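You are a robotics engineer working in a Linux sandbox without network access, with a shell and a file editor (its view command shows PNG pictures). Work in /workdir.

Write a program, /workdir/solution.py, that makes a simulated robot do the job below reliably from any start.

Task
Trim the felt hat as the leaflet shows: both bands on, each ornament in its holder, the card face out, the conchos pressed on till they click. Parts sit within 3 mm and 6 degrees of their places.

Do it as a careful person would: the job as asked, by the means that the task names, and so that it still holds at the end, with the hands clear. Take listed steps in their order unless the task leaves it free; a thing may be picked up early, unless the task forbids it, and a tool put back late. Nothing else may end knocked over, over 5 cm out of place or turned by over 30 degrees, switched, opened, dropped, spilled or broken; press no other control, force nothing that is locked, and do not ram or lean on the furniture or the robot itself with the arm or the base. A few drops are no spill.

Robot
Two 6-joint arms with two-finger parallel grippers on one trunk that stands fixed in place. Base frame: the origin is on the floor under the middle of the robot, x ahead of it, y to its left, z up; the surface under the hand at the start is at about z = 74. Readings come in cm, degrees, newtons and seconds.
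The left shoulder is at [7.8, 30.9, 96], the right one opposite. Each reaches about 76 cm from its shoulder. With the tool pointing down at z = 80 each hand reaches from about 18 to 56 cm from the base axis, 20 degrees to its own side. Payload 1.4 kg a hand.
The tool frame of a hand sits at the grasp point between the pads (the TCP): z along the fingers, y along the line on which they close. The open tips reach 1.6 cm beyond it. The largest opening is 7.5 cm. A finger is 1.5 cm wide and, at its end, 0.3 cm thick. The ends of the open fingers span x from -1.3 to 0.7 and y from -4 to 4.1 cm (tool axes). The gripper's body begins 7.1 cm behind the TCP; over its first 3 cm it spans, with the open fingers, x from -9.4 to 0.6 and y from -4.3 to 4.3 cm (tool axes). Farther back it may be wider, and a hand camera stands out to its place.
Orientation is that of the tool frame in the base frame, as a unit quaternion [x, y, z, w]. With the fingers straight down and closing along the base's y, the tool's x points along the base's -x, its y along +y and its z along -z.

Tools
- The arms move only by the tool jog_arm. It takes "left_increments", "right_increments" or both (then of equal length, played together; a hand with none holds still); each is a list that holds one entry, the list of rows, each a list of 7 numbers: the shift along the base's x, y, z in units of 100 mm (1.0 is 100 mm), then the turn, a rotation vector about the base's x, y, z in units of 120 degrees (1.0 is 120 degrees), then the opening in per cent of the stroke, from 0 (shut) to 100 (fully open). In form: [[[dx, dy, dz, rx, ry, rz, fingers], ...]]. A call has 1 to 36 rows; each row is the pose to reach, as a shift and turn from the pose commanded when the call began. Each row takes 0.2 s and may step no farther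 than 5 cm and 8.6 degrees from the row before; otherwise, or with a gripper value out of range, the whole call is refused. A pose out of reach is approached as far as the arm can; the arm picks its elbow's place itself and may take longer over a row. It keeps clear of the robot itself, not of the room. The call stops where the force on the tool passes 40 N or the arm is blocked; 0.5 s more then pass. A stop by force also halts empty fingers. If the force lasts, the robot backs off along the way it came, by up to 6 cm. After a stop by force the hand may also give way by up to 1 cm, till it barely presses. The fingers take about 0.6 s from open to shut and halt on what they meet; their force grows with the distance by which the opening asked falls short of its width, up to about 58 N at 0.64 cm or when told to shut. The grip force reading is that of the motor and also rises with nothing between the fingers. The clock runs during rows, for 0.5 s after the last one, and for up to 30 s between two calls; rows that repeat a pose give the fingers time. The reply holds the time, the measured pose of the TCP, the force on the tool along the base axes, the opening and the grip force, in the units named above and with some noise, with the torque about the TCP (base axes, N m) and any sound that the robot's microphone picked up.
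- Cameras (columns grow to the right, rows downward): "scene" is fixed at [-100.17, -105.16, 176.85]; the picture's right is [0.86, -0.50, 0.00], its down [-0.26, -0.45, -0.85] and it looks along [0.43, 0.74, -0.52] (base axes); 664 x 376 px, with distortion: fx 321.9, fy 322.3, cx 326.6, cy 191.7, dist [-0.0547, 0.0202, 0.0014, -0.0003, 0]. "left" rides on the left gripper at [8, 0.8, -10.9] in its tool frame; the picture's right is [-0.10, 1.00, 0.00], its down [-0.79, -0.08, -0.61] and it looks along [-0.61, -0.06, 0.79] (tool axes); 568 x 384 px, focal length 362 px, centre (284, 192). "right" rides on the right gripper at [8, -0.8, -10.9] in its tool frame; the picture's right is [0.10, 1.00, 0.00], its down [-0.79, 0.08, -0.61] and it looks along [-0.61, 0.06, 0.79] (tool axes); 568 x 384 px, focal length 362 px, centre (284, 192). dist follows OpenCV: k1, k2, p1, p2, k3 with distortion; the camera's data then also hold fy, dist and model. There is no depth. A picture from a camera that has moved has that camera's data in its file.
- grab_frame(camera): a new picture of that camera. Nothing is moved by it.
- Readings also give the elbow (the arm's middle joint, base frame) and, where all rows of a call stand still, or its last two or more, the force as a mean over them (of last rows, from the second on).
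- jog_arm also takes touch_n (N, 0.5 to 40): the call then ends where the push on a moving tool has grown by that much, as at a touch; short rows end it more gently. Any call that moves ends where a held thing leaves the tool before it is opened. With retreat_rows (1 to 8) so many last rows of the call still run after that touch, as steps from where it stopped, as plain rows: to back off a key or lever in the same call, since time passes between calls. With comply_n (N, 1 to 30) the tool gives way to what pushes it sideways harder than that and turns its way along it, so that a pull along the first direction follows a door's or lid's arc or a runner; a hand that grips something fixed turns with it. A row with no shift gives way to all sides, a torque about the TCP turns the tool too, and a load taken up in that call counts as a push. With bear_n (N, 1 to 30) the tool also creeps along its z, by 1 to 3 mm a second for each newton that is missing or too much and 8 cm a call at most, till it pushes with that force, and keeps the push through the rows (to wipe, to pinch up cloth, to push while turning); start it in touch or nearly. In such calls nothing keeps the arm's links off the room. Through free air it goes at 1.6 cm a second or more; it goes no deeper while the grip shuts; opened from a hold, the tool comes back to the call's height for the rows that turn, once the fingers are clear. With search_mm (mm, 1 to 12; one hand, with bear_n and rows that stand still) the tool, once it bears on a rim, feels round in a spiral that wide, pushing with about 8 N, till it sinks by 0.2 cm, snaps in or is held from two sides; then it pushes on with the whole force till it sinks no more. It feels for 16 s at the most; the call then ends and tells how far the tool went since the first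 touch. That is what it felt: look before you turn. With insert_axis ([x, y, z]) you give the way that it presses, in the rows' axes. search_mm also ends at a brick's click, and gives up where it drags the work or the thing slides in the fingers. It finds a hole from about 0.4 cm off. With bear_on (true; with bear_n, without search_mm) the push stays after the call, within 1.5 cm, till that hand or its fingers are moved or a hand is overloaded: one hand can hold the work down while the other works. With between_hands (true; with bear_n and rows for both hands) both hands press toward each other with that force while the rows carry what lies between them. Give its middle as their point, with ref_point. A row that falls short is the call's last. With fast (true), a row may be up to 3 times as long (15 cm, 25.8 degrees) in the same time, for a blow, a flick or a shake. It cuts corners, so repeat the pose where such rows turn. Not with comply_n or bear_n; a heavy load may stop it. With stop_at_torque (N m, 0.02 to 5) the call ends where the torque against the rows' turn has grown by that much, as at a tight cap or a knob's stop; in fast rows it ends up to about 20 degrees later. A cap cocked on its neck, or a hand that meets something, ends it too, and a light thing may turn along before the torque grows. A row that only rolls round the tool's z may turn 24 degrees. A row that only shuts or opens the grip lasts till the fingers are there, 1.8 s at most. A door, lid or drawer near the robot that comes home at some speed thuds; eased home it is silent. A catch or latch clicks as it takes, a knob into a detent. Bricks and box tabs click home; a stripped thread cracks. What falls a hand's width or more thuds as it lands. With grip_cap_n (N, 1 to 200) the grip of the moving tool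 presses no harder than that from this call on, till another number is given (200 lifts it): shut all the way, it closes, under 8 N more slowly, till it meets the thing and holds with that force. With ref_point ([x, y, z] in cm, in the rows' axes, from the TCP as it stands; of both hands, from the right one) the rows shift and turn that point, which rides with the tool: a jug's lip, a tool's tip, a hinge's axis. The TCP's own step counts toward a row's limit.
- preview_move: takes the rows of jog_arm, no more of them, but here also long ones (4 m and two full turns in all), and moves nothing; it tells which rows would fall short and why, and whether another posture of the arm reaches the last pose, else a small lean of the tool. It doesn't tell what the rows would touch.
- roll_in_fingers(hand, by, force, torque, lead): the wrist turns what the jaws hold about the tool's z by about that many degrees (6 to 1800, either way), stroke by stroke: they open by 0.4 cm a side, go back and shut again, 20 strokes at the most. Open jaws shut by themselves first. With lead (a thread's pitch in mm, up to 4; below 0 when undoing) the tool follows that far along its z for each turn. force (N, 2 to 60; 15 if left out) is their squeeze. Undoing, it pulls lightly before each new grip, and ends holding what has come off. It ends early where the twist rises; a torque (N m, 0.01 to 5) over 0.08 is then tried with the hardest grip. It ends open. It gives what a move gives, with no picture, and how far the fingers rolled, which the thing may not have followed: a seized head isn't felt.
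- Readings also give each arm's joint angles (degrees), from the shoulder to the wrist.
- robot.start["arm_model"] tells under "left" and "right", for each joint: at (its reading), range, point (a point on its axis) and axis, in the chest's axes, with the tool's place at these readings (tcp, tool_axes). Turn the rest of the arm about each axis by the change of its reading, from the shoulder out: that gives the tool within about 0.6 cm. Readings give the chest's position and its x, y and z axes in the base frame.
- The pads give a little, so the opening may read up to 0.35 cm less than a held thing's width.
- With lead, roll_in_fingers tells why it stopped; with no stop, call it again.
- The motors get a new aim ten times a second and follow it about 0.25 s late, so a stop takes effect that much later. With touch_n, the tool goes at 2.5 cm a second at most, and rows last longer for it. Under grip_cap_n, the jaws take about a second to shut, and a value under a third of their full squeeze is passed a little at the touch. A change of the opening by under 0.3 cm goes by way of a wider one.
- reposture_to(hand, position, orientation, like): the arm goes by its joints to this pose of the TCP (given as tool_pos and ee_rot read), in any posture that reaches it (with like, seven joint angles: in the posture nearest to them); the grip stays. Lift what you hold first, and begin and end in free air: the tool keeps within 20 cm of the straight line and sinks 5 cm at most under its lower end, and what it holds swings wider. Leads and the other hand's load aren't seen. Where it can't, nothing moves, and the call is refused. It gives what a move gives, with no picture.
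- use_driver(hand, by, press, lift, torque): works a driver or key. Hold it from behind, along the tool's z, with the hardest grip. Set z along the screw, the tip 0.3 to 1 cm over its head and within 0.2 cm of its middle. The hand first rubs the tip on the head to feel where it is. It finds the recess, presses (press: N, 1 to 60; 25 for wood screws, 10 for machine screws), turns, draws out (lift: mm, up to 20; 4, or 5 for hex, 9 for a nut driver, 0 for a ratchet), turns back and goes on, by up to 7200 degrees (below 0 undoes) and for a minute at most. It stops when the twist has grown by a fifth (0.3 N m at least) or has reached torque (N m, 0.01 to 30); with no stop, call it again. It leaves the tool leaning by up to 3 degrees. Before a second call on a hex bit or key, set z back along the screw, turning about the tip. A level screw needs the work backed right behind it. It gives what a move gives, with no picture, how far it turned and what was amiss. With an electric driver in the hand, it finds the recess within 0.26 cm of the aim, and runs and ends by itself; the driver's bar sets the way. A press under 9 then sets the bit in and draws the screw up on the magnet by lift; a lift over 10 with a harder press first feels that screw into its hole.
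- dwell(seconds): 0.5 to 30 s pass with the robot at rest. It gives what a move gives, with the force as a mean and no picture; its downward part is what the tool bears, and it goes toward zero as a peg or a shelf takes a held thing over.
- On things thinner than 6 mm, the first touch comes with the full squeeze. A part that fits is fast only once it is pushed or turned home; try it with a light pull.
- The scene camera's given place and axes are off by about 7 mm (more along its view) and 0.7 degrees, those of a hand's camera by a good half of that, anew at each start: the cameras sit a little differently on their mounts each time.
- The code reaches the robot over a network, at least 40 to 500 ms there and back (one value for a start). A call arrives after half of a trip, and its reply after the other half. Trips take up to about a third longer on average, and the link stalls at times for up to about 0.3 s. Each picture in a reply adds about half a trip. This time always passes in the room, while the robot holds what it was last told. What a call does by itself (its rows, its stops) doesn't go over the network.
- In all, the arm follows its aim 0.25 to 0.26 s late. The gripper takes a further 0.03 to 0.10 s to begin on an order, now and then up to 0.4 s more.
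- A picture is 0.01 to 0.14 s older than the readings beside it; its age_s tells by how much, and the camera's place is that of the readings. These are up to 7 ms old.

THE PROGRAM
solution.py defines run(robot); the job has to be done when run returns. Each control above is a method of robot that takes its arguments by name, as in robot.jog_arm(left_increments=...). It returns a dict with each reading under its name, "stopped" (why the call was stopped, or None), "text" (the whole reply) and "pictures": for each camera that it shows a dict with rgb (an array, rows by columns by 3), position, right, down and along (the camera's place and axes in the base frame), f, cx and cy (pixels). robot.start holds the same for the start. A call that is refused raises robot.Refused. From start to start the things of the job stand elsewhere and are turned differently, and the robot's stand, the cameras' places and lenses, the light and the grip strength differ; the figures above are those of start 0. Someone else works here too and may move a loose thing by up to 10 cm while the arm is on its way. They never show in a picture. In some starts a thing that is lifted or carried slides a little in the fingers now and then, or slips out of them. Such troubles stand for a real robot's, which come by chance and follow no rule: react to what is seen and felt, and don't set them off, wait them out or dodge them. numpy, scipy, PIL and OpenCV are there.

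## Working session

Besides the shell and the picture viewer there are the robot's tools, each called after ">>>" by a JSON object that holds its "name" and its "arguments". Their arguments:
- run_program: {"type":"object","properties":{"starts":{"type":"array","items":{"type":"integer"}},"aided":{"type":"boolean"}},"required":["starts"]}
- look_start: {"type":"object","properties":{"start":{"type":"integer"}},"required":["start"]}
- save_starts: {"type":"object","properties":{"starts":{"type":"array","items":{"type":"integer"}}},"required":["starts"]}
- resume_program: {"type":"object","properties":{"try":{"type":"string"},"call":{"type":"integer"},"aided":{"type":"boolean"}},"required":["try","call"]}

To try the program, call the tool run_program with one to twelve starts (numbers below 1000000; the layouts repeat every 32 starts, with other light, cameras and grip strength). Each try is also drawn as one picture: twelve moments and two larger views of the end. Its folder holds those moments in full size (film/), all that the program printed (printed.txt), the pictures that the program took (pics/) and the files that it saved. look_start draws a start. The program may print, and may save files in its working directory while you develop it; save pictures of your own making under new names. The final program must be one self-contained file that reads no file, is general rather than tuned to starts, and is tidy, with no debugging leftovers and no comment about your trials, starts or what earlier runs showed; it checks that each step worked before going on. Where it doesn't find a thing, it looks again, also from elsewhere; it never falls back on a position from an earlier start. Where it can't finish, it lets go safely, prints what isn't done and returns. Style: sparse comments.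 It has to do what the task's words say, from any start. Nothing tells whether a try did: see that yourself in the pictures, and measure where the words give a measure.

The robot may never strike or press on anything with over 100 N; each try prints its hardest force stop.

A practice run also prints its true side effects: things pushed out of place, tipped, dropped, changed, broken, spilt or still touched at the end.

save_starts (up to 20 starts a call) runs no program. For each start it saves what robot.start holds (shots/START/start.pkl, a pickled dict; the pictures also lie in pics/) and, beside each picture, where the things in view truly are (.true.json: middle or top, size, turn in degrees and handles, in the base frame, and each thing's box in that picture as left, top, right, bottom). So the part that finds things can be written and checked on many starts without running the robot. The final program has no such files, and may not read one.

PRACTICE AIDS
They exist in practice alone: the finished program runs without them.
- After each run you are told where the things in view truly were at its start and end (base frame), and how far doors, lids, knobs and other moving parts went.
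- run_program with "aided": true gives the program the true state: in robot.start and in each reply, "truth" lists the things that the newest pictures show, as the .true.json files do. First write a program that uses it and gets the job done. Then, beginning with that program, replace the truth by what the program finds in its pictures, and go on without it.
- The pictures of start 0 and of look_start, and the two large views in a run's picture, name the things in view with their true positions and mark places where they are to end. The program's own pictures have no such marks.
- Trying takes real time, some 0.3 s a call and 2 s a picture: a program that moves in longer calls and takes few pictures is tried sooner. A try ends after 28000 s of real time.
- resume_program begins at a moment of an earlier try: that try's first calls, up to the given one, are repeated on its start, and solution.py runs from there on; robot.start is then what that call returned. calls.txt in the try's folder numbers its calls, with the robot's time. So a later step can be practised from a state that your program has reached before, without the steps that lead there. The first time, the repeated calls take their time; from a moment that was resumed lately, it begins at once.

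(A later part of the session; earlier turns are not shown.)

```bash
cd /workdir && cat dev/src/55_ornament.py dev/src/80_run.py
```

```text
    # ------------------------------------------------------------ the card, the picks, the feathers and the flower

    def ornament_grasps(self, name):
        """Grasps as (cost, tool pose, way out): on the faces, or from any side round the flower's ball."""
        kind = KINDS[name]
        if name == 'flower':
            poses = [(abs(pitch) / 40 + abs(roll) / 15, aim((0, 0, 10), yaw, pitch) @ turn('x', roll) @ shift(z=-0.5))
                     for yaw in range(0, 181, 30) for pitch in (-10, 0, 8, 16) for roll in (0, 12, -12, 24, -24)]
            return [(cost, grasp, -2.3 * grasp[:3, 2]) for cost, grasp in poses]
        best, downs = 28 * (name == 'card'), (1.5, 3.5, 5.5, 6.6) if name in FEATHERS else (0.8,)
        return [(abs(pitch - best) / 40 + k / 3, aim((0, 0, kind.length - down), yaw, pitch), (down + 1.8) * UP)
                for k, down in enumerate(downs) for yaw in (0, 180) for pitch in range(-20, 41, 5)]

    def plan_ornament(self, arm, name):
        """A grasp with which the camera sees both the foot and its holder.

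        A round stem may be spun in its rack by the closing fingers; it may also go in twisted, and be turned afterwards.
        A feather may lean outward, to leave the inner finger more room.
        """
        scene, seat, options = self.scene, self.seat(name), []
        spins, twists = ((0, 25, -25), (0, 20, -20, 40, -40, 60, -60)) if name in TUBES else ((0,), (0,))
        tangent = np.cross(UP, unit(-inv(SEATS[name][1])[:3, 3] * (1, 1, 0)))
        leans = [screw(np.r_[0, 0, 0, angle * tangent]) for angle in ((0, 4) if name in FEATHERS else (0,))]
        for (cost, grasp, out), spin, lean in itertools.product(self.ornament_grasps(name), spins, leans):
            eye, rack = grasp @ MOUNT[arm.hand], scene[name] @ turn('z', spin)
            slant = np.degrees(np.arccos(unit(eye[:3, 3])[2]))
            cost += (max(0, 19 - slant) / 4 + max(0, slant - 30) / 8 + abs(spin) / 12 + tilt_of(lean) / 5) * (name in TUBES)
            taking = [rack @ grasp, rack @ shift(z=3.6) @ grasp, arm.eased(rack @ shift(*out) @ grasp)]
            leaving = [seat @ lean @ grasp, arm.eased(seat @ lean @ shift(*out) @ grasp)]
            if arm.picture.project(inv(eye)[:3, 3])[1] < 22 or min(slack(arm.joints_for(T)) for T in taking + leaving) < 2:
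                continue
            for twist in twists:
                there = seat @ lean @ turn('z', twist)
                mouth = carry(seat, (0, 0, 2.6 if name in TUBES else 1.6))
                if scene.clear_line(carry(there, eye[:3, 3] + 2.5 * UP), mouth, list(SEATS), 0.3):
                    poses = [*taking, *(there @ shift(z=z) @ grasp for z in (0, 2.5, 5.2)), *leaving]
                    options.append((cost + abs(twist) / 30, poses, 2 * KINDS[name].depth + 0.7, (grasp, out, twist, lean, spin)))
        return self.rank(arm, options, [name])

    def sight_ornament(self, arm, name, bearer, pose, spread):
        """Whether an ornament stands at this place, as seen from the front or else from the sides."""
        scene, kind = self.scene, KINDS[name]
        for side in (0, 30, -30):
            scene.put(name, pose, spread, bearer, 2 * UP)
            yaws = heading(scene[bearer]) + 90 + side + np.array([0, 20, -20, 40, -40])
            seen = arm.view(carry(scene[name], 0.6 * kind.length * UP), yaws, 54, 23, [name])
            trace('sight', name, seen, self.misfit(name))
            if seen and seen[name][0]:
                return True
            if seen and seen[bearer][1] > 15 and not seen[bearer][0] and bearer not in self.vouched:
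                raise Moved(bearer)
        return False

    def lift_ornament(self, arm, name):
        scene, (board, x) = self.scene, RACKS[name]
        stuck = scene.bearer[name] == 'leather band' and name == 'card'
        if not (stuck and self.sight_ornament(arm, name, 'leather band', SEATS[name][1] @ shift(z=0.7), (0.7, 0.1, 0.5, 3, 20, 3))):
            taken = scene.bearer[name] != board
            if not self.sight_ornament(arm, name, board, shift(x, 11.78, 0.8), (0.1, 0.1, 0.02, 2.5, 2.5, 4)) and taken:
                scene.forget(name)
                raise Hopeless(f'the {name} has fallen')
        plan = self.plan_ornament(arm, name)
        if not plan:
            raise Hopeless(f'the {arm.hand} hand cannot bring the {name} to its holder')
        (grasp, self.out, self.twist, self.lean, spin), width = plan[1], 2 * KINDS[name].depth
        trace('plan', name, plan[0], heading(grasp), tilt_of(grasp @ DOWN), grasp[2, 3], self.twist, spin, tilt_of(self.lean))
        off = self.take(arm, name, turn('z', spin) @ grasp, carry(turn('z', spin), self.out), width + 2.2 + abs(spin) / 30, width)
        aside = scene[scene.bearer[name]][:3, :3] @ (-0.25 * scene.value[name][0, 3], -4.5, 0)
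        spread = (0.1, 0.1, 0.1, 2, 2, 2.5) if width > 1 else (0.12, 0.04, 0.1, 0.7, 2, 0.6)
        slip = screw(off * ((1, 0, 1, 0, 1, 1) if width > 1 else (1, 0, 1, 0, 1, 0)))
        held = slip @ inv(grasp), spread, arm.hand, grasp[:3, 3]
        scene.put(name, *held)
        arm.withdraw(4.2 * scene[name][:3, 2])
        arm.withdraw(aside, 0.6)
        arm.look()
        if name == 'card':
            scene.track(name, arm.picture)
        else:
            self.tip = Tip(scene, name, arm.picture, *held)
            trace('tip', name, self.tip.pixel, self.tip.score(arm.picture).ravel()[self.tip.belief.argmax()])

    def fit_ornament(self, name):
        scene, arm = self.scene, self.use(SIDES[RACKS[name][0]])
        if not arm.load:
            self.lift_ornament(arm, name)
        (self.pocket if name == 'card' else self.thread)(arm, name)
        trace('release', name, self.misfit(name))
        arm.set_fingers(arm.grip + 0.9)
        scene.put(name, SEATS[name][1] @ self.lean, LYING, 'leather band')
        arm.withdraw(scene[name][:3, :3] @ (self.out + 1.2 * unit(self.out)))
        if not self.sight_ornament(arm, name, 'leather band', SEATS[name][1], (0.12, 0.12, 0.15, 3, 3, 4)) or tilt_of(scene[name]) > 11:
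            raise Failed(f'the {name} is not seated')

    def sight_line(self, arm):
        """The way from the held thing's foot to the camera, for each cm of height, in the thing's frame."""
        eye = (inv(self.scene.value[arm.load]) @ MOUNT[arm.hand])[:3, 3]
        return eye / eye[2]

    def thread(self, arm, name):
        """Lead a stem along the line of sight into its tube. If it lands on the rim, learn the rim's height and try again."""
        scene, mouth, fault = self.scene, 2.55, 0

        def tip():
            return carry(inv(self.seat(name)) @ scene[name], fault * self.sight_line(arm)) - mouth * UP

        def astray():
            return np.linalg.norm(tip()[:2]) > 0.45

        def goal(z, peck=(0, 0), twist=self.twist):
            held, stance = scene.value[name] @ shift(*fault * self.sight_line(arm)), self.lean @ turn('z', twist)
            slope = carry(stance, self.sight_line(arm)) * (1, 1, 0)
            aside = peck[0] * unit(slope) + peck[1] * np.cross(unit(slope), UP) + slope * min(z, 1) * (z > -0.3)
            return self.seat(name) @ shift(*aside + (0, 0, mouth + z)) @ stance @ inv(held), held[:3, 3]

        def sink(depth, peck=(0, 0)):
            """Push down in steps for as long as the stem follows."""
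            stalls = 0
            while (before := tip()[2]) > depth and stalls < 2 and not (before > -0.5 and astray()):
                arm.nudge(*goal(max(min(before, 0) - 0.6 - 0.3 * stalls, 0.05 - mouth), peck), free=False)
                stalls += tip()[2] > before - 0.15
            return tip()[2] <= depth

        outward = scene['leather band'][:3, :3] @ unit(SEATS[name][1][:3, 3] * (1, 1, 0))
        for k, peck in enumerate(((0, 0), (0, 0), (0.15, 0), (-0.1, 0), (0, 0), (0, 0.13), (0, -0.13), (0.28, 0), (-0.25, 0))):
            if k % 4 == 0:
                for move, z, distance in ((arm.slide if k else arm.travel, 2.6, 1.6), (arm.slide, 1.4, 1.2)):
                    move(shift(*distance * outward) @ goal(z)[0])
                    self.recheck(arm)
                    self.tip.update(arm.picture)
                    trace('tip', name, self.tip.pixel, self.tip.score(arm.picture).ravel()[self.tip.belief.argmax()])
                arm.slide(goal(1.0)[0])
            arm.settle(*goal(0.55, peck), 0.12, 3)
            self.recheck(arm)
            arm.settle(*goal(0.35, peck), 0.07, 3)
            arm.nudge(*goal(-0.2, peck), free=False)
            entered = sink(-0.85, np.multiply(peck, 0.5))
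            trace('peck', name, peck, fault, tip())
            if entered:
                self.recheck(arm)
                trace('in', name, tip())
                if not astray() and (sink(0.4 - mouth) or tip()[2] < 0.75 - mouth):
                    break
            elif abs(tip()[2]) < 0.6:
                fault = np.clip(fault - 0.6 * tip()[2], -0.45, 0.45)
            arm.withdraw(max(0.7 - tip()[2], 0.5) * UP)
        else:
            raise Failed(f'the {name} does not go into its holder')
        if self.twist:
            for twist in np.linspace(self.twist, 0, abs(self.twist) // 10 + 1)[1:]:
                arm.follow([arm.joints_for(goal(0.25 - mouth, twist=twist)[0])], free=False)
            self.recheck(arm)
            arm.nudge(*goal(0.15 - mouth, twist=0), free=False)

    def pocket(self, arm, name):
        """Dip one corner of the card into the pocket, slide it to the end wall, and right the card as it sinks."""
        scene, mouth, back_wall = self.scene, 1.54, 0.65
        side = np.sign(self.sight_line(arm)[0])

        def corners():
            """The near and the far corner, from the place where the end wall meets the mouth."""
            P = carry(inv(self.seat(name)) @ scene[name], [(-1.9 * side, 0, 0), (1.9 * side, 0, 0)])
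            return P * (side, 1, 1) + (1.99, 0, -mouth)

        def goal(x, y, z, tilt=12):
            corner = scene.value[name] @ shift(-1.9 * side)
            return self.seat(name) @ shift(side * (x - 1.99), y, mouth + z) @ turn('y', -side * tilt) @ inv(corner), corner[:3, 3]

        def correct(axis, by):
            """A touch tells what the picture cannot: how far off the card is along the line of sight."""
            way = self.sight_line(arm) + (1.9 * side / 12, 0, 0)
            scene.value[name] = scene.value[name] @ shift(*way * np.clip(by / abs(way[axis]), -0.45, 0.45))

        arm.travel(goal(1.2, -0.5, 2.4)[0])
        self.recheck(arm)
        if name in self.troubles:
            self.refit(arm)
        arm.settle(*goal(0.8, -0.5, 1.1), 0.15, 3)
        self.recheck(arm)
        for back in (0.1, 0.15, 0, 0.28, 0.1, -0.1, 0.2):
            arm.settle(*goal(0.8, -0.35, 0.4), 0.12, 3)
            self.recheck(arm)
            arm.settle(*goal(0.7, back, 0.25), 0.07, 3)
            for z in (-0.3, -0.65, -0.9):
                if corners()[0, 2] > -0.42:
                    arm.nudge(*goal(0.6, back, z), free=False)
            trace('dip', name, corners())
            if corners()[0, 2] < -0.3:
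                for x in (0.05, -0.35):
                    arm.nudge(*goal(x, 0, -0.45, 9), free=False)
                    self.recheck(arm)
                    trace('slid', name, corners())
                    if corners()[0, 0] > x + 0.25:
                        break
                correct(0, -0.7 * corners()[0, 0])
                for z, tilt in ((-0.8, 7), (-1.05, 4), (-1.35, 0)):
                    if corners()[1, 2] > -0.55:
                        arm.nudge(*goal(0, 0, z, tilt), free=False)
                        trace('sink', name, corners())
                if corners()[1, 2] < -0.5:
                    break
            else:
                correct(2, 0.8 * (back_wall * (corners()[0, 2] > 0.15) - corners()[0, 2]))
            arm.nudge(*goal(0.4, 0, 0.45), free=False)
        else:
            raise Failed('the card does not go into its pocket')
        self.recheck(arm)
        for _ in range(3):
            if corners()[:, 2].max() > 0.35 - mouth:
                arm.nudge(*goal(0.09, 0, 0.05 - mouth, 0), free=False)
        if corners()[:, 2].max() > 0.7 - mouth:
            raise Failed('the card sticks in its pocket')
        for _ in range(3):
            # The seated card is a handle by which to turn the band square on the hat.
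            askew = heading(scene.value['leather band'])
            if abs(askew) > 1.5:
                T, point = goal(0.09, 0, 0.2 - mouth, 0)
                arm.nudge(scene['hat'] @ turn('z', -askew - 0.5 * np.sign(askew)) @ inv(scene['hat']) @ T, point, False)
                for band in ('leather band', 'bead band'):
                    scene.doubt(band, (0.03, 0.03, 0, 0, 0, 0.5 * abs(askew)))
                self.recheck(arm)
                trace('square', askew, heading(scene.value['leather band']), tru('leather band'), tru('hat'))

    # ------------------------------------------------------------ the steps in their order

    def back_off(self):
        """Raise both hands out of whatever they are in."""
        for arm in self.arms.values():
            if arm.asked == 0 and not arm.load:
                arm.set_fingers(2)
            if arm.tool[2, 3] < 92:
                arm.withdraw(5 * UP)

    def put_back(self, arm):
        """Set the held thing down where it was taken from."""
        name = arm.load
        arm.travel(shift(z=4.2) @ arm.origin)
        arm.look()
        arm.slide(arm.origin, 0.3, False)
        arm.set_fingers(arm.grip + 1)
        self.scene.hand_over(name, None, LYING)
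        arm.withdraw(6 * UP)

    def recover(self, failure):
        self.back_off()
        if isinstance(failure, (Moved, Dropped)):
            if failure.name in CONCHOS:
                self.scene.put(failure.name, shift(*self.scene[failure.name][:2, 3], TABLE))
            elif failure.name not in RACKS:
                self.find_again('hat' if failure.name in self.done else failure.name)

    def attempt(self, name, step, *arguments):
        """Try a step several times. If it does not work, leave the hands empty."""
        self.vouched, failure = set(), None
        for _ in range(5):
            try:
                if failure:
                    self.recover(failure)
                step(*arguments)
                self.done.append(name)
                trace('DONE', name)
                return True
            except Failed as trouble:
                failure = self.troubles[name] = trouble
                trace('FAILED', name, failure)
                if isinstance(failure, Hopeless):
                    break
        self.back_off()
        if self.holder(name):
            self.put_back(self.holder(name))
        return False

    def trim(self):
        if (self.attempt('survey', self.survey) and self.attempt('hat', self.turn_hat)
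                and all(self.attempt(name, self.fit_band, name) for name in ('leather band', 'bead band'))):
            for name in ORDER + CONCHOS:
                if name == 'flower':
                    self.attempt('hat', self.draw_hat_in)
                if name not in self.done:
                    self.attempt(name, self.fit_concho if name in CONCHOS else self.fit_ornament, name)
        for hand, arm in self.arms.items():
            arm.travel(REST[hand])


def run(robot):
    job = Job(robot)
    try:
        job.trim()
    except (Failed, robot.Refused) as failure:
        print(f'Stopped: {failure}')
    for name in ('leather band', 'bead band', *ORDER):
        if name not in job.done:
            print(f'Not done: {name}. {job.troubles.get(name, "")}')
```

```bash
cd /workdir && cat dev/src/60_concho.py; cat dev/build.sh; ls dev dev/*.py
```

```text
    # ------------------------------------------------------------ the conchos

    def concho_rests(self, eye, ray):
        """The poses in which a concho could rest with its stone on this ray: flat, or leaning on a board's rim."""
        def stone(z):
            return eye + ray * (TABLE + z - eye[2]) / ray[2]

        boards = [self.scene[board] for board in ('feather board', 'pick board')]
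        rests = [shift(*stone(1.0)[:2], TABLE)]
        for board in boards:
            local = carry(inv(board), stone(1.35))[:2]
            outside = np.abs(local) - (12.5, 15)
            if outside.max() < 0.6:
                rests = [shift(*stone(1.86)[:2], TABLE + 0.86)]
            if -0.3 < outside.max() < 2.2:
                away = heading(board) + np.degrees(np.arctan2(*(np.sign(local) * (outside == outside.max()))[::-1]))
                rests.append(flat(*stone(1.4), away) @ turn('y', 25) @ shift(z=-1))
        return rests

    def concho_sightings(self, picture):
        """The poses in which a picture may show a concho that is not known yet."""
        scene = self.scene
        scene.advance(picture.hand, picture.q)
        camera = scene.camera(picture.hand)
        for u, radius in picture.turquoise_spots():
            ray = carry(camera, np.r_[(u - picture.centre) / picture.focal, 1]) - camera[:3, 3]
            depth = (TABLE + 1.3 - camera[2, 3]) / min(ray[2], -0.1)
            point = camera[:3, 3] + depth * ray
            if 0.3 < radius * depth / picture.focal < 0.75 and scene.clear_line(camera[:3, 3], point + UP):
                yield from (pose for pose in self.concho_rests(camera[:3, 3], ray)
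                            if all(np.linalg.norm((scene[name] - pose)[:2, 3]) > 2.2 for name in CONCHOS if name in scene))

    def spot_conchos(self, picture):
        scene = self.scene
        for pose in self.concho_sightings(picture):
            for name in [name for name in CONCHOS if name not in scene][:1]:
                trial = scene.copy()
                trial.put(name, pose, (0.25, 0.25, 0.1, 1, 4, 0.01) if tilt_of(pose) > 5 else (0.25, 0.25, 0.03, 0.2, 0.2, 0.01))
                found = trial.track(name, picture)[0]
                trace('spot', pose[:3, 3], tilt_of(pose), found)
                if found >= KINDS[name].enough:
                    scene.adopt(trial)

    def find_conchos(self, views):
        for hand, *view in views:
            if all(name in self.scene for name in CONCHOS):
                break
            self.spot_conchos(self.glance(self.use(hand), *view))

    def inspect_concho(self, name, again=True):
        """Look at a concho from close by and from two sides, and settle how it rests. It may have been shifted."""
        scene, pictures, trials = self.scene, [], []
        point = carry(scene[name], UP)
        arm = self.use('left' if point[1] > 0 else 'right')
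        for side in (35, -35):
            if arm.view(point, arm.bearing(point) + side * np.array([1, 0.5, 1.7, 0, 2.3, 3]), 32, 19, [name]) is not None:
                pictures.append(arm.picture)
        scene.forget(name)
        for picture in pictures:
            for pose in self.concho_sightings(picture):
                if np.linalg.norm(pose[:2, 3] - point[:2]) < 14:
                    trial = scene.copy()
                    trial.put(name, pose, (0.25, 0.25, 0.12, 1.5, 5, 0.01) if tilt_of(pose) > 5 else (0.25, 0.25, 0.03, 0.2, 0.2, 0.01))
                    trials.append((sum(trial.track(name, other)[0] for other in [picture] + [p for p in pictures if p is not picture]), trial))
        found, trial = max(trials, key=lambda trial: trial[0], default=(0, None))
        trace('inspect', name, [(count, round(tilt_of(trial[name]))) for count, trial in trials], trial and trial[name][:3, 3], tc(point))
        if found < KINDS[name].enough:
            raise Failed('a concho is not where it was')
        scene.adopt(trial)
        if again and np.linalg.norm(scene[name][:2, 3] - point[:2]) > 3:
            self.inspect_concho(name, False)

    def rim_grasp(self, arm, name, place, pitch, opening):
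        """The best grasp with this pitch round a concho at a place: (cost, grasp) or None."""
        grasps = [tip_grasp((0, 0, 0.2), yaw, pitch) for yaw in range(0, 360, 15)]
        options = [(abs(pitch) / 25, [place @ shift(z=z) @ grasp for z in (0, 4.2)], opening, grasp) for grasp in grasps]
        return self.rank(arm, options, [name], 0.55)

    def plan_carry(self, arm, name, start, end, steepest=20):
        """The cheapest way (cost, grasp at the start) to carry a concho between two places, or None."""
        plans = []
        for pitch in (0, 10, -10, 20, -20, 30, -30, 38):
            if abs(pitch) > steepest or (plans and abs(pitch) / 12.5 > min(plan[0] for plan in plans)):
                break
            taking = self.rim_grasp(arm, name, start, pitch, 3.9)
            leaving = taking and self.rim_grasp(arm, name, end, pitch, 3.3)
            if leaving:
                plans.append((taking[0] + leaving[0], taking[1]))
        return min(plans, key=lambda plan: plan[0], default=None)

    def relay_places(self, name):
        """Flat free places, those that suit both arms first."""
        P = np.array([(x, y, z) for x in range(26, 56, 2) for y in range(-20, 28, 2) for z in (TABLE, TABLE + 0.86)])
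        rings = np.r_[oval(1.8, 1.8, -0.1, 8)[0], oval(3, 3, 1.6, 12)[0], oval(2.6, 2.6, 0.6, 12)[0]]
        d = self.scene.distance(P[:, None] + rings, [name])
        P = P[(d[:, :8] < 0).all(1) & (d[:, 8:] > 0.5).all(1)]
        far = np.max([np.linalg.norm((P - BASE[hand])[:, :2], axis=1) for hand in HANDS], 0)
        cost = np.maximum(far, 44) - 1.5 * np.minimum(self.scene.distance(P + 8 * UP, [name], 7), 7)
        return [shift(*p) for p in P[np.argsort(cost)][:60:3]]

    def lift_concho(self, arm, name, grasp):
        off = self.take(arm, name, grasp, 2.2 * UP, 4.2, 2.3)
        self.scene.put(name, screw(off * (1, 0, 1, 0, 1, 0)) @ inv(grasp), (0.1, 0.1, 0.1, 1.5, 1.5, 0.01), arm.hand)
        arm.withdraw(3 * UP)
        arm.look()
        self.refit(arm)

    def held_plan(self, arm, name, place):
        """The best turn in which a held concho can be brought to a place: (cost, yaw) or None."""
        options = [(0, [place @ flat(0, 0, z, yaw) @ inv(self.scene.value[name]) for z in (0, 3.2)], 3.3, yaw) for yaw in range(0, 360, 10)]
        return self.rank(arm, options, [name], 0.55)

    def plan_fetch(self, name, start, dearest):
        """A way (cost, grasp, hand) to take up a concho from this place and set it down near the hat, or None."""
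        for hand in sorted(HANDS, key=lambda hand: np.linalg.norm(start[:3, 3] - BASE[hand])):
            arm = self.arms[hand]
            if (lift := self.plan_carry(arm, name, start, start, 40)) and lift[0] < 2 * dearest:
                plans = [plan for place in self.relay_places(name)[:12:3] if (plan := self.plan_carry(arm, name, start, place, 40))]
                if plans:
                    return *min(plans, key=lambda plan: plan[0]), hand

    def push_ways(self, name):
        """Straight ways over the free table, each with how far it ends from a place where a concho can be grasped."""
        start, ways = self.scene[name][:3, 3] * (1, 1, 0) + TABLE * UP, []
        for length, angle in itertools.product((3.5, 5.5, 8, 11, 14), np.radians(range(0, 360, 15))):
            way = length * np.array([np.cos(angle), np.sin(angle), 0])
            if self.scene.distance(np.linspace(start + 2 * unit(way), start + way, 10)[:, None] + oval(1.5, 1.5, 0.7, 10)[0], [name]).min() > 0.3:
                ways.append(way)
        ends = (start + way for way in ways)
        near = (end for end in ends if end[0] > 20.5 and min(np.linalg.norm((end - base)[:2]) for base in BASE.values()) < 61)
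        good = list(itertools.islice((end for end in near if self.plan_fetch(name, shift(*end), 4)), 8))
        return [(min(np.linalg.norm(start + way - end) for end in good), way) for way in ways if good]

    def push_concho(self, name):
        """Push a concho that no hand can grasp along the table, with the flat of the shut fingers. They may rise as they go."""
        scene, plans = self.scene, []

        def stroke(way, side, pitch, leans, count):
            """Tool poses from just behind the concho to the way's end, with the concho's place as their origin."""
            for part in np.linspace(0, 1, count):
                lean = np.interp(part, (0, 1), leans)
                R = turn('z', np.degrees(np.arctan2(way[1], way[0]))) @ turn('y', lean) @ aim((0, 0, 0), side, pitch)
                behind = 1.45 + 0.5 * np.tan(np.radians(max(lean, 0))) + 0.7 * (1 - part)
                yield shift(*part * way - behind * unit(way) + 0.25 * UP) @ R @ shift(-0.05, 0, -1.42)

        def there(T, height=0):
            return shift(*scene[name][:2, 3], TABLE + height) @ T

        ways = [(left, way) for left, way in self.push_ways(name) if left < 5]
        for hand, arm in self.arms.items():
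            options = []
            for (left, way), side, pitch, lean in itertools.product(ways, (90, -90), (0, 15, -15, 28, -28), (-25, 0, 15, 26, 35, 42, 48, 54, 59)):
                if slack(arm.joints_for(there(next(stroke(way, side, pitch, (lean, lean), 1))))) > 2:
                    for leans in ((lean, lean), (lean, 0.75 * lean), (lean, 0.45 * lean)):
                        poses = list(stroke(way, side, pitch, leans, 3))
                        cost = left + np.linalg.norm(way) / 8 + abs(lean) / 40 + abs(pitch) / 15
                        options.append((cost, [there(poses[0], 2), *map(there, poses)], 0, (way, side, pitch, leans)))
            if plan := self.rank(arm, options, [name], 0.6):
                plans.append((*plan, hand))
        if not plans:
            raise Hopeless('a concho is out of reach')
        cost, plan, hand = min(plans, key=lambda plan: plan[0])
        trace('plan drag', name, hand, [cost], plan[0], plan[3][0], plan[1:])
        arm, poses = self.use(hand), list(stroke(*plan, 8))
        arm.travel(there(poses[0], 2), 0)
        for height in (2, 1.2, 0):
            arm.settle(there(poses[0], height), TIPS, 0.15, 3)
            seen = arm.look()
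            trace('over', name, seen, scene[name][:3, 3], carry(arm.tool, 1.42 * UP), tc(scene[name][:3, 3]))
            if seen[name][1] > 15 and not seen[name][0] and height == 2:
                raise Moved(name)
        path = [arm.joints_for(there(T)) for T in poses]
        arm.follow(list(itertools.takewhile(lambda q: slack(q) > 0, path)), 0.2)
        scene.put(name, shift(*scene[name][:2, 3] + plan[0][:2], TABLE))
        arm.withdraw(3 * UP - 0.5 * unit(plan[0]))
        self.inspect_concho(name)

    def take_concho(self, name, stud):
        """Take up a concho: with the right hand if that can carry it straight to its stud."""
        scene = self.scene
        if name not in scene:
            self.find_conchos(SWEEP)
        if name not in scene:
            raise Failed('a concho is not to be found')
        self.inspect_concho(name)
        for _ in range(5):
            direct = tilt_of(scene[name]) < 5 and self.plan_carry(self.arms['right'], name, scene[name], stud)
            plan = (*direct, 'right') if direct and direct[0] < 4 else self.plan_fetch(name, scene[name], 8)
            if plan:
                trace('fetch', name, plan[0], plan[2], tilt_of(plan[1] @ DOWN))
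                return self.lift_concho(self.use(plan[2]), name, plan[1])
            self.push_concho(name)
        raise Failed('a concho is out of reach')

    def relay(self, arm, name, stud):
        """Set the held concho down where the right hand can take it to its stud."""
        scene, plans = self.scene, []
        for place in self.relay_places(name):
            first = self.held_plan(arm, name, place)
            second = first and self.plan_carry(self.arms['right'], name, place, stud)
            if second:
                plans.append((first[0] + second[0], place, first[1]))
            if len(plans) > 3 or (plans and plans[-1][0] < 1):
                break
        if not plans:
            raise Failed('there is no place to set a concho down')
        cost, place, yaw = min(plans, key=lambda plan: plan[0])
        trace('relay', name, cost, arm.hand, place[:3, 3])
        arm.travel(place @ flat(0, 0, 2.5, yaw) @ inv(scene.value[name]))
        arm.look()
        self.refit(arm)
        arm.slide(place @ flat(0, 0, -0.1, yaw) @ inv(scene.value[name]), pace=0.3, free=False)
        arm.set_fingers(3.4)
        scene.put(name, shift(*scene[name][:2, 3], place[2, 3]), (0.3, 0.3, 0.03, 0.2, 0.2, 0.01))
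        arm.withdraw(4 * UP)
        if not arm.look()[name][0]:
            self.inspect_concho(name)

    def press_concho(self, arm, name, stud):
        scene = self.scene
        plan = self.held_plan(arm, name, scene['hat'] @ stud)
        if not plan:
            raise Failed('the stud is out of reach')

        def goal(z, aside=(0, 0)):
            return scene['hat'] @ stud @ flat(*aside, z, plan[1]) @ inv(scene.value[name]), scene.value[name][:3, 3]

        def astray(aside):
            x, y, z = (inv(scene['hat'] @ stud) @ scene[name])[:3, 3]
            return z > 0.3 and np.hypot(x - aside[0], y - aside[1]) > 0.16

        arm.travel(goal(3.2)[0])
        self.recheck(arm)
        self.refit(arm)
        arm.settle(*goal(1.8), 0.15, 3)
        self.recheck(arm)
        self.refit(arm)
        arm.heard = ''
        for aside in [(0, 0)] * 4 + [(0.15, 0), (-0.15, 0), (0, 0.15), (0, -0.15)]:
            arm.settle(*goal(1, aside), 0.1, 3)
            self.recheck(arm)
            self.refit(arm)
            arm.settle(*goal(0.8, aside), 0.06, 4)
            for z in np.arange(0.15, -3, -0.5):
                arm.nudge(*goal(z, aside), free=False)
                trace('press', z, carry(inv(scene['hat'] @ stud), scene[name][:3, 3]), arm.reply[arm.hand + '_wrist_force'], arm.heard, tc(scene[name][:3, 3], 'hat'))
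                if arm.heard or astray(aside) or arm.reply[arm.hand + '_wrist_force'][2] > 20:
                    break
            if 'snap' in arm.heard or 'click' in arm.heard:
                break
            arm.nudge(*goal(1, aside), free=False)
        else:
            raise Failed('a concho does not click on')
        arm.nudge(*goal(0), free=False)
        arm.set_fingers(3.3)
        scene.put(name, stud @ turn('z', plan[1]), (0.05, 0.05, 0.05, 0.5, 0.5, 0.01), 'hat')
        arm.withdraw(4 * UP)
        arm.look()
        trace('check', name, arm.seen, tc(scene[name][:3, 3], 'hat'))

    def fit_concho(self, name):
        """A concho that is held steeply, or that would not click, is first set down and taken anew."""
        scene, right = self.scene, self.arms['right']
        stud, stale = shift(*STUDS[CONCHOS.index(name)], 0.6), self.holder(name)
        if not stale:
            self.take_concho(name, scene['hat'] @ stud)
        if stale or not right.load or tilt_of(inv(scene.value[name]) @ DOWN) > 24 or not self.held_plan(right, name, scene['hat'] @ stud):
            self.relay(self.use(self.holder(name).hand), name, scene['hat'] @ stud)
            plan = self.plan_carry(self.use('right'), name, scene[name], scene['hat'] @ stud)
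            if not plan:
                raise Failed('a concho is out of reach')
            self.lift_concho(right, name, plan[1])
        self.press_concho(right, name, stud)
#!/bin/bash
# build.sh NAME: dev build with harness + dev/NAME.py ; build.sh final: clean build
cd /workdir
if [ "$1" = final ]; then cat dev/src/[0-9]*.py | grep -v '^ *trace(' > solution.py; else cat dev/src/[0-9]*.py dev/harness.py dev/$1.py > solution.py; fi
python3 -m py_compile solution.py && wc -l solution.py
dev/b1.py
dev/ba.py
dev/batch.py
dev/c1.py
dev/cal.py
dev/calls.py
dev/dims.py
dev/e1.py
dev/e10.py
dev/e11.py
dev/e2.py
dev/e3.py
dev/e30.py
dev/e31.py
dev/e4.py
dev/e5.py
dev/e6.py
dev/e7.py
dev/e8.py
dev/e9.py
dev/ed.py
dev/em.py
dev/f1.py
dev/f2.py
dev/full.py
dev/g1.py
dev/g2.py
dev/g3.py
dev/h1.py
dev/harness.py
dev/held.py
dev/hist.py
dev/j1.py
dev/j2.py
dev/j3.py
dev/j4.py
dev/j5.py
dev/j6.py
dev/j7.py
dev/j8.py
dev/k.py
dev/k1.py
dev/l1.py
dev/lag.py
dev/lag2.py
dev/layouts.py
dev/leaf.py
dev/lib0.py
dev/load.py
dev/m2.py
dev/m3.py
dev/mock.py
dev/ov.py
dev/p1.py
dev/p2.py
dev/p3.py
dev/r1.py
dev/r2.py
dev/r3.py
dev/stat.py
dev/t1.py
dev/t2.py
dev/t3.py
dev/t4.py
dev/t5.py
dev/t6.py
dev/t7.py
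dev/tip.py
dev/v1.py
dev/v2.py
dev/v3.py
dev/v4.py

dev:
b1.py
ba.py
batch.py
build.sh
c1.py
cal.py
calls.py
dims.py
e1.py
e10.py
e11.py
e2.py
e3.py
e30.py
e31.py
e4.py
e5.py
e6.py
e7.py
e8.py
e9.py
ed.py
em.py
f1.py
f2.py
full.py
g1.py
g2.py
g3.py
h1.py
harness.py
held.py
hist.py
j1.py
j2.py
j3.py
j4.py
j5.py
j6.py
j7.py
j8.py
k.py
k1.py
l1.py
lag.py
lag2.py
layouts.py
leaf.py
lib0.py
load.py
m2.py
m3.py
mock.py
ov.py
p1.py
p2.py
p3.py
r1.py
r2.py
r3.py
src
src_025
src_028
src_033
src_ctx5
src_old
stat.py
t1.py
t2.py
t3.py
t4.py
t5.py
t6.py
t7.py
tip.py
v1.py
v2.py
v3.py
v4.py
```

```bash
cd /workdir && cat dev/src/35_scene.py
```

```text
MOUNT = {'left': shift(8.0, 0.79, -10.87) @ turn('z', 95.58) @ turn('x', -37.74),
         'right': shift(8.02, -0.78, -10.96) @ turn('z', 84.44) @ turn('x', -37.77)}
PLAY = np.array([0.15, 0.18, 0.15, 0.25, 0.35, 0.25])
FINGER_TIP = np.array([(0.8, 0.16, 1.2), (0.8, -0.1, 1.2), (-0.4, -0.15, 1), (-3.5, 0, -2.5), (0.8, 0.62, -1.5)])
FINGER_ROOT = np.array([(0.8, 0.62, -1.5), (0.8, 0, -1.5), (-3.5, 0, -2.5), (-8, 0.3, -7), (0.8, 2.6, -6.3)])
LYING = (1.0, 1.0, 0.02, 0.05, 0.05, 5)


class Scene:
    """What is known of the arms and the things. A pose is kept in the frame of the hand or thing that bears it."""

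    def __init__(self):
        self.value, self.slot, self.cov = {}, {}, np.zeros((0, 0))
        self.bearer, self.joints = {}, {}
        for hand in HANDS:
            self.assume((hand, 'offset'), np.zeros(6), (0.7, 0.7, 1, 1.8, 1.8, 2.4))
            self.assume((hand, 'play'), np.zeros(6), PLAY)
            self.assume((hand, 'stand'), np.eye(4), (9, 9, 9, 0.1, 0.1, 0.1), BASE[hand])
            self.assume((hand, 'mount'), MOUNT[hand], (0.22, 0.25, 0.45, 0.25, 0.25, 0.25))

    def copy(self):
        other = Scene.__new__(Scene)
        other.__dict__ = {key: value.copy() for key, value in self.__dict__.items()}
        return other

    def adopt(self, other):
        self.__dict__ = other.__dict__

    def assume(self, key, value, spread, pivot=(0, 0, 0)):
        if key not in self.slot:
            self.slot[key] = slice(len(self.cov), len(self.cov) + 6)
            self.cov = np.pad(self.cov, (0, 6))
        self.value[key] = value
        self.cov[self.slot[key]] = self.cov[:, self.slot[key]] = 0
        self.doubt(key, spread, pivot)

    def doubt(self, key, spread, pivot=(0, 0, 0)):
        root = np.eye(6)
        root[:3, 3:] = np.radians(np.cross(pivot, np.eye(3))).T
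        self.cov[self.slot[key], self.slot[key]] += (root * np.square(spread)) @ root.T

    def put(self, name, pose, spread=LYING, bearer=None, pivot=(0, 0, 0)):
        self.assume(name, pose, spread, pivot)
        self.bearer[name] = bearer

    def hand_over(self, name, bearer, spread):
        """Give a thing to another bearer without losing what is known of its place."""
        keys = self.chain(name) + self.chain(bearer)
        pose = inv(self[bearer]) @ self[name]
        A = self.sensitivity(keys, lambda: inv(self[name]) @ self[bearer])
        slot = self.slot[name]
        self.cov[slot] = A @ self.cov
        self.cov[:, slot] = self.cov @ A.T
        self.value[name], self.bearer[name] = pose, bearer
        self.doubt(name, spread)

    def forget(self, name):
        self.bearer.pop(name, None)

    def __contains__(self, name):
        return name in self.bearer

    def __getitem__(self, name):
        if name in HANDS:
            return self.links(name, self.joints[name])[-1]
        return self[self.bearer[name]] @ self.value[name] if name else np.eye(4)

    def chain(self, name):
        if name in HANDS:
            return [(name, 'stand'), (name, 'offset'), (name, 'play')]
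        return [name] + self.chain(self.bearer[name]) if name in self else []

    def error(self, hand):
        return self.value[hand, 'offset'] + self.value[hand, 'play']

    def links(self, hand, q):
        """Where the arm's links truly are at these joint readings."""
        return self.value[hand, 'stand'] @ links(hand, q + self.error(hand))

    def camera(self, hand):
        return self[hand] @ self.value[hand, 'mount']

    def advance(self, hand, q):
        """The part of the joints' error that depends on posture fades as the arm moves."""
        keep = np.exp(-np.abs(q - self.joints.get(hand, q)).max() / 25 - 0.03)
        play = self.slot[hand, 'play']
        self.joints[hand] = q
        self.value[hand, 'play'] = keep * self.value[hand, 'play']
        self.cov[play] *= keep
        self.cov[:, play] *= keep
        self.doubt((hand, 'play'), PLAY * np.sqrt(1 - keep ** 2))

    def trust_start(self, hand):
        """In the posture in which an arm starts, its fingertips are where they are read; only their direction is off."""
        A = self.sensitivity(self.chain(hand), lambda: inv(self[hand]))[:3]
        self.cov -= self.cov @ A.T @ np.linalg.solve(A @ self.cov @ A.T + 0.2 ** 2 * np.eye(3), A @ self.cov)

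    def step(self, key, d):
        value = self.value[key]
        self.value[key] = value @ screw(d) if value.ndim == 2 else value + d

    def distance(self, P, skip=(), within=4, held=False):
        """Signed distance to the room and the things, with or without those in the hands; true only up to within."""
        d = np.minimum(P[..., 2] - TABLE, robot_solid(P))
        for name, bearer in self.bearer.items():
            if (held or bearer not in HANDS) and name not in skip:
                kind, Q = KINDS[name], carry(inv(self[name]), P)
                near = ((Q - kind.middle) ** 2).sum(-1) < (kind.extent + within) ** 2
                if near.any():
                    d[near] = np.minimum(d[near], kind.solid(Q[near]))
        return d

    def clear_line(self, eye, target, skip=(), margin=0.1):
        return self.distance(target + unit(eye - target) * np.geomspace(0.6, 14, 24)[:, None], skip).min() > margin

    def eye(self, name, hand):
        return self.value[hand, 'mount'] if name == 'fingers' else inv(self[name]) @ self.camera(hand)

    def sensitivity(self, keys, view):
        """How the state moves a thing, in its own frame, relative to the pose that view() gives in that frame."""
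        before, A = view(), np.zeros((6, len(self.cov)))
        for key in set(keys):
            value = self.value[key]
            for k in range(6):
                self.step(key, np.eye(6)[k] * 1e-4)
                T = before @ inv(view())
                A[:, self.slot[key].start + k] = 1e4 * np.r_[T[:3, 3], np.degrees([T[2, 1], T[0, 2], T[1, 0]])]
                self.value[key] = value
        return A

    def seen_motion(self, name, hand):
        return self.sensitivity(self.chain(name) + self.chain(hand) + [(hand, 'mount')], lambda: self.eye(name, hand))

    def free_pixels(self, picture):
        if picture.free is None:
            mask = np.ones(picture.size[::-1], np.uint8)
            mask[300:] = mask[:2] = mask[:, :2] = mask[:, -2:] = 0
            for side, part in itertools.product((1, -1), (FINGER_TIP, FINGER_ROOT)):
                Q = carry(inv(self.value[picture.hand, 'mount']), (part + (0, picture.opening / 2, 0)) * (1, side, 1))
                cv2.fillConvexPoly(mask, cv2.convexHull(picture.project(Q).astype(np.int32)), 0)
            picture.free = cv2.erode(mask, np.ones((7, 7), np.uint8)) > 0
        return picture.free

    def in_view(self, name, picture, eye):
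        if name == 'fingers':
            return finger_edges(picture.opening)
        edges = KINDS[name].edges
        ray = unit(eye[:3, 3] - edges[:, :3])
        seen = picture.look_up(self.free_pixels(picture), picture.project(carry(inv(eye), edges[:, :3])))
        seen &= faces(edges, ray) & (np.abs((ray * edges[:, 3:6]).sum(1)) < 0.985)
        edges, ray = edges[seen], ray[seen]
        P = edges[:, :3] + edges[:, 18:19] * unit(np.cross(edges[:, 3:6], ray))
        P = P[:, None] + ray[:, None] * np.geomspace(0.35, 16, 22)[:, None]
        others = self.distance(carry(self.camera(picture.hand) @ inv(eye), P), [name], 0, True)
        return edges[np.minimum(others, KINDS[name].solid(P)).min(1, initial=1) > -0.08]

    def track(self, name, picture):
        """Fit a thing to a picture. Returns how many of its edge points were found, and how many should show."""
        hand = picture.hand
        self.advance(hand, picture.q)
        start = self.eye(name, hand)
        edges = self.in_view(name, picture, start)
        if len(edges) < 8:
            return 0, 0
        A = self.seen_motion(name, hand)
        S = A @ self.cov @ A.T + 1e-8 * np.eye(6)
        u, normal, J = sight(edges, start, picture)
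        blur = np.sqrt(np.einsum('mij,jk,mik->m', J, S, J).mean())
        move, reach = np.zeros(6), (6, 4, 3) if name == 'hat' else (3, 2, 2)
        if blur > 2:
            draws = np.random.default_rng(0).standard_normal((1200, 6))
            root, best, some = np.linalg.cholesky(S), np.zeros(6), slice(0, None, len(edges) // 90 + 1)
            for scale, smooth in ((1.2, 3), (0.4, 2), (0.15, 1.2)):
                z = np.r_[[best], best + draws * scale]
                score = picture.response(edges[some], u[some] + np.einsum('mij,kj->kmi', J[some], z @ root.T), normal[some], smooth).sum(1)
                best = z[(score - 0.1 * (z * z).sum(1)).argmax()]
            move, reach = root @ best, (6, 4, *reach[-3 + (name == 'hat'):])
            edges = self.in_view(name, picture, inv(screw(move)) @ start)
            if len(edges) < 8:
                return 0, 0
        prior, trust, slop = np.linalg.inv(S), edges[:, 19] / (1 + edges[:, 19].sum() / 60), edges[:, 19] ** -0.5
        for pixels in reach:
            u, normal, J = sight(edges, inv(screw(move)) @ start, picture)
            miss, strength = picture.find_edges(edges, u, normal, pixels, 0.65 * (name == 'hat'))
            J = (J * normal[..., None]).sum(1)
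            d = np.zeros(6)
            for _ in range(3):
                weight = trust * (strength > 0.08) / (1 + ((miss - J @ d) / np.maximum(pixels / 4, 0.7 * slop)) ** 2)
                information = J.T @ (J * weight[:, None])
                d = np.linalg.solve(information + prior, J.T @ (weight * miss) - prior @ move)
            move = gap(screw(move) @ screw(d), np.eye(4))
        found = int(((strength > 0.08) & (np.abs(miss - J @ d) < 0.9 * slop)).sum())
        if found >= max(12 if blur > 2 else 6, 0.45 * len(edges)) and move @ prior @ move < 30:
            self.absorb(name, hand, inv(screw(move)) @ start, information)
            return found, len(edges)
        return 0, len(edges)

    def absorb(self, name, hand, eye, information):
        for _ in range(2):
            A = self.seen_motion(name, hand)
            gain = self.cov @ A.T
            S = A @ gain + 1e-8 * np.eye(6)
            d = gain @ np.linalg.solve(S, gap(self.eye(name, hand) @ inv(eye), np.eye(4)))
            for key, slot in self.slot.items():
                self.step(key, d[slot])
        self.cov = self.cov - gain @ np.linalg.solve(np.eye(6) + information @ S, information) @ gain.T
        self.cov = (self.cov + self.cov.T) / 2

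    def watch(self, picture):
        """Fit every thing that a picture shows and no hand holds. If one does not fit, another is tried first."""
        self.advance(picture.hand, picture.q)
        worth = {name: self.in_view(name, picture, self.eye(name, picture.hand))[:, 19].sum()
                 for name, bearer in self.bearer.items() if bearer not in HANDS}
        names, trials = sorted(filter(worth.get, worth), key=lambda name: -worth[name]), []
        for k in range(max(1, min(3, len(names)))):
            trial = self.copy()
            counts = {name: trial.track(name, picture) for name in names[k:k + 1] + names[:k] + names[k + 1:]}
            counts.update({name: trial.track(name, picture) for name, (found, expected) in counts.items() if expected and not found})
            trials.append((sum(found for found, _ in counts.values()), counts, trial))
            if all(found or expected < 12 for found, expected in counts.values()):
                break
        _, counts, trial = max(trials, key=lambda trial: trial[0])
        self.adopt(trial)
        return {name: counts.get(name, (0, 0)) for name in self.bearer}

    def stud_marks(self, picture):
        """For each turn of the hat by whole degrees: how clearly a picture shows spots at all three studs."""
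        self.advance(picture.hand, picture.q)
        eye, P = self.eye('hat', picture.hand), np.stack([*np.meshgrid(*[np.arange(-160, 161) / 10] * 2), np.full((321, 321), 0.55)], 2)
        u = picture.project(carry(inv(eye), P))
        plan = picture.look_up(picture.rgb, u).astype(np.uint8)
        odd = np.linalg.norm(np.log((plan + 20.0) / (cv2.medianBlur(plan, 23) + 20.0)), axis=2)
        odd[~picture.look_up(self.free_pixels(picture), u)] = 0
        spots = cv2.dilate(cv2.GaussianBlur(odd, (0, 0), 3.5) - 1.5 * cv2.GaussianBlur(odd, (0, 0), 9), np.ones((7, 7)))
        studs = np.array([carry(turn('z', yaw), np.c_[STUDS, [0.55] * 3]) for yaw in range(360)])
        x, y = np.moveaxis(np.rint(10 * studs[..., :2] + 160).astype(int), 2, 0)
        hidden = hat_solid(studs[:, :, None] + unit(eye[:3, 3] - studs)[:, :, None] * np.arange(2, 16)[:, None]).min(2) < 0
        return cv2.blur(np.where(hidden, 0, spots[y, x]).min(1)[:, None], (1, 3)).ravel()

    def guesses(self, name, picture, centre, radius, yaws):
        """The poses on a grid that fit a picture best."""
        self.advance(picture.hand, picture.q)
        camera, free = self.camera(picture.hand), self.free_pixels(picture)
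        edges = KINDS[name].edges
        edges = edges[np.random.default_rng(0).permutation(len(edges))[:90]]
        steps = np.arange(-radius, radius + 0.1, 0.9)
        places = np.array([(x, y, 0) for x in steps for y in steps]) + centre
        scores = []
        for yaw in yaws:
            R = turn('z', yaw)
            P = carry(R, edges[:, :3]) + places[:, None]
            T, ray = carry(R, edges[:, 3:6]), unit(camera[:3, 3] - P)
            Q = carry(inv(camera), P + edges[:, 18:19] * unit(np.cross(T, ray)))
            u = picture.project(Q)
            tangent = unit(picture.project(Q + 0.01 * T @ camera[:3, :3]) - u)
            seen = picture.look_up(free, u) & faces(edges, ray @ R[:3, :3])
            scores.append((picture.response(edges, u, tangent[..., ::-1] * (-1, 1), 3) * seen).sum(1))
        scores, best = np.array(scores), []
        for _ in range(4):
            k, m = np.unravel_index(scores.argmax(), scores.shape)
            best.append((scores[k, m], flat(*places[m], yaws[k])))
            scores[np.ix_(np.abs(wrap(np.array(yaws) - yaws[k])) < 20, np.linalg.norm(places - places[m], axis=1) < 3)] = -9
        return best

    def locate(self, name, pictures, centre, radius, yaws, spread=LYING):
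        """Search the pictures for a thing that lies at the height of centre. After a poor fit, every turn is tried."""
        def fit(pose, k, count=None):
            trial = self.copy()
            trial.put(name, pose, spread)
            found, expected = np.sum([trial.track(name, picture) for picture in (pictures[k:] + pictures[:k])[:count]], 0)
            return 1.5 * found - 0.5 * expected, found > 0.7 * expected, trial

        guesses = sorted(((score, pose, k) for k, picture in enumerate(pictures)
                          for score, pose in self.guesses(name, picture, centre, radius, yaws)), key=lambda guess: -guess[0])
        fits = [fit(pose, k) for _, pose, k in guesses[:8]]
        if not any(good and merit > KINDS[name].enough for merit, good, _ in fits):
            _, pose, k = guesses[0]
            turned = sorted((flat(*pose[:3, 3], yaw) for yaw in yaws), key=lambda T: -fit(T, k, 1)[0])
            fits += [fit(T, k) for T in turned[:3]]
        merit, _, trial = max(fits, key=lambda fit: fit[0])
        if merit > KINDS[name].enough:
            self.adopt(trial)
        return merit > KINDS[name].enough
```

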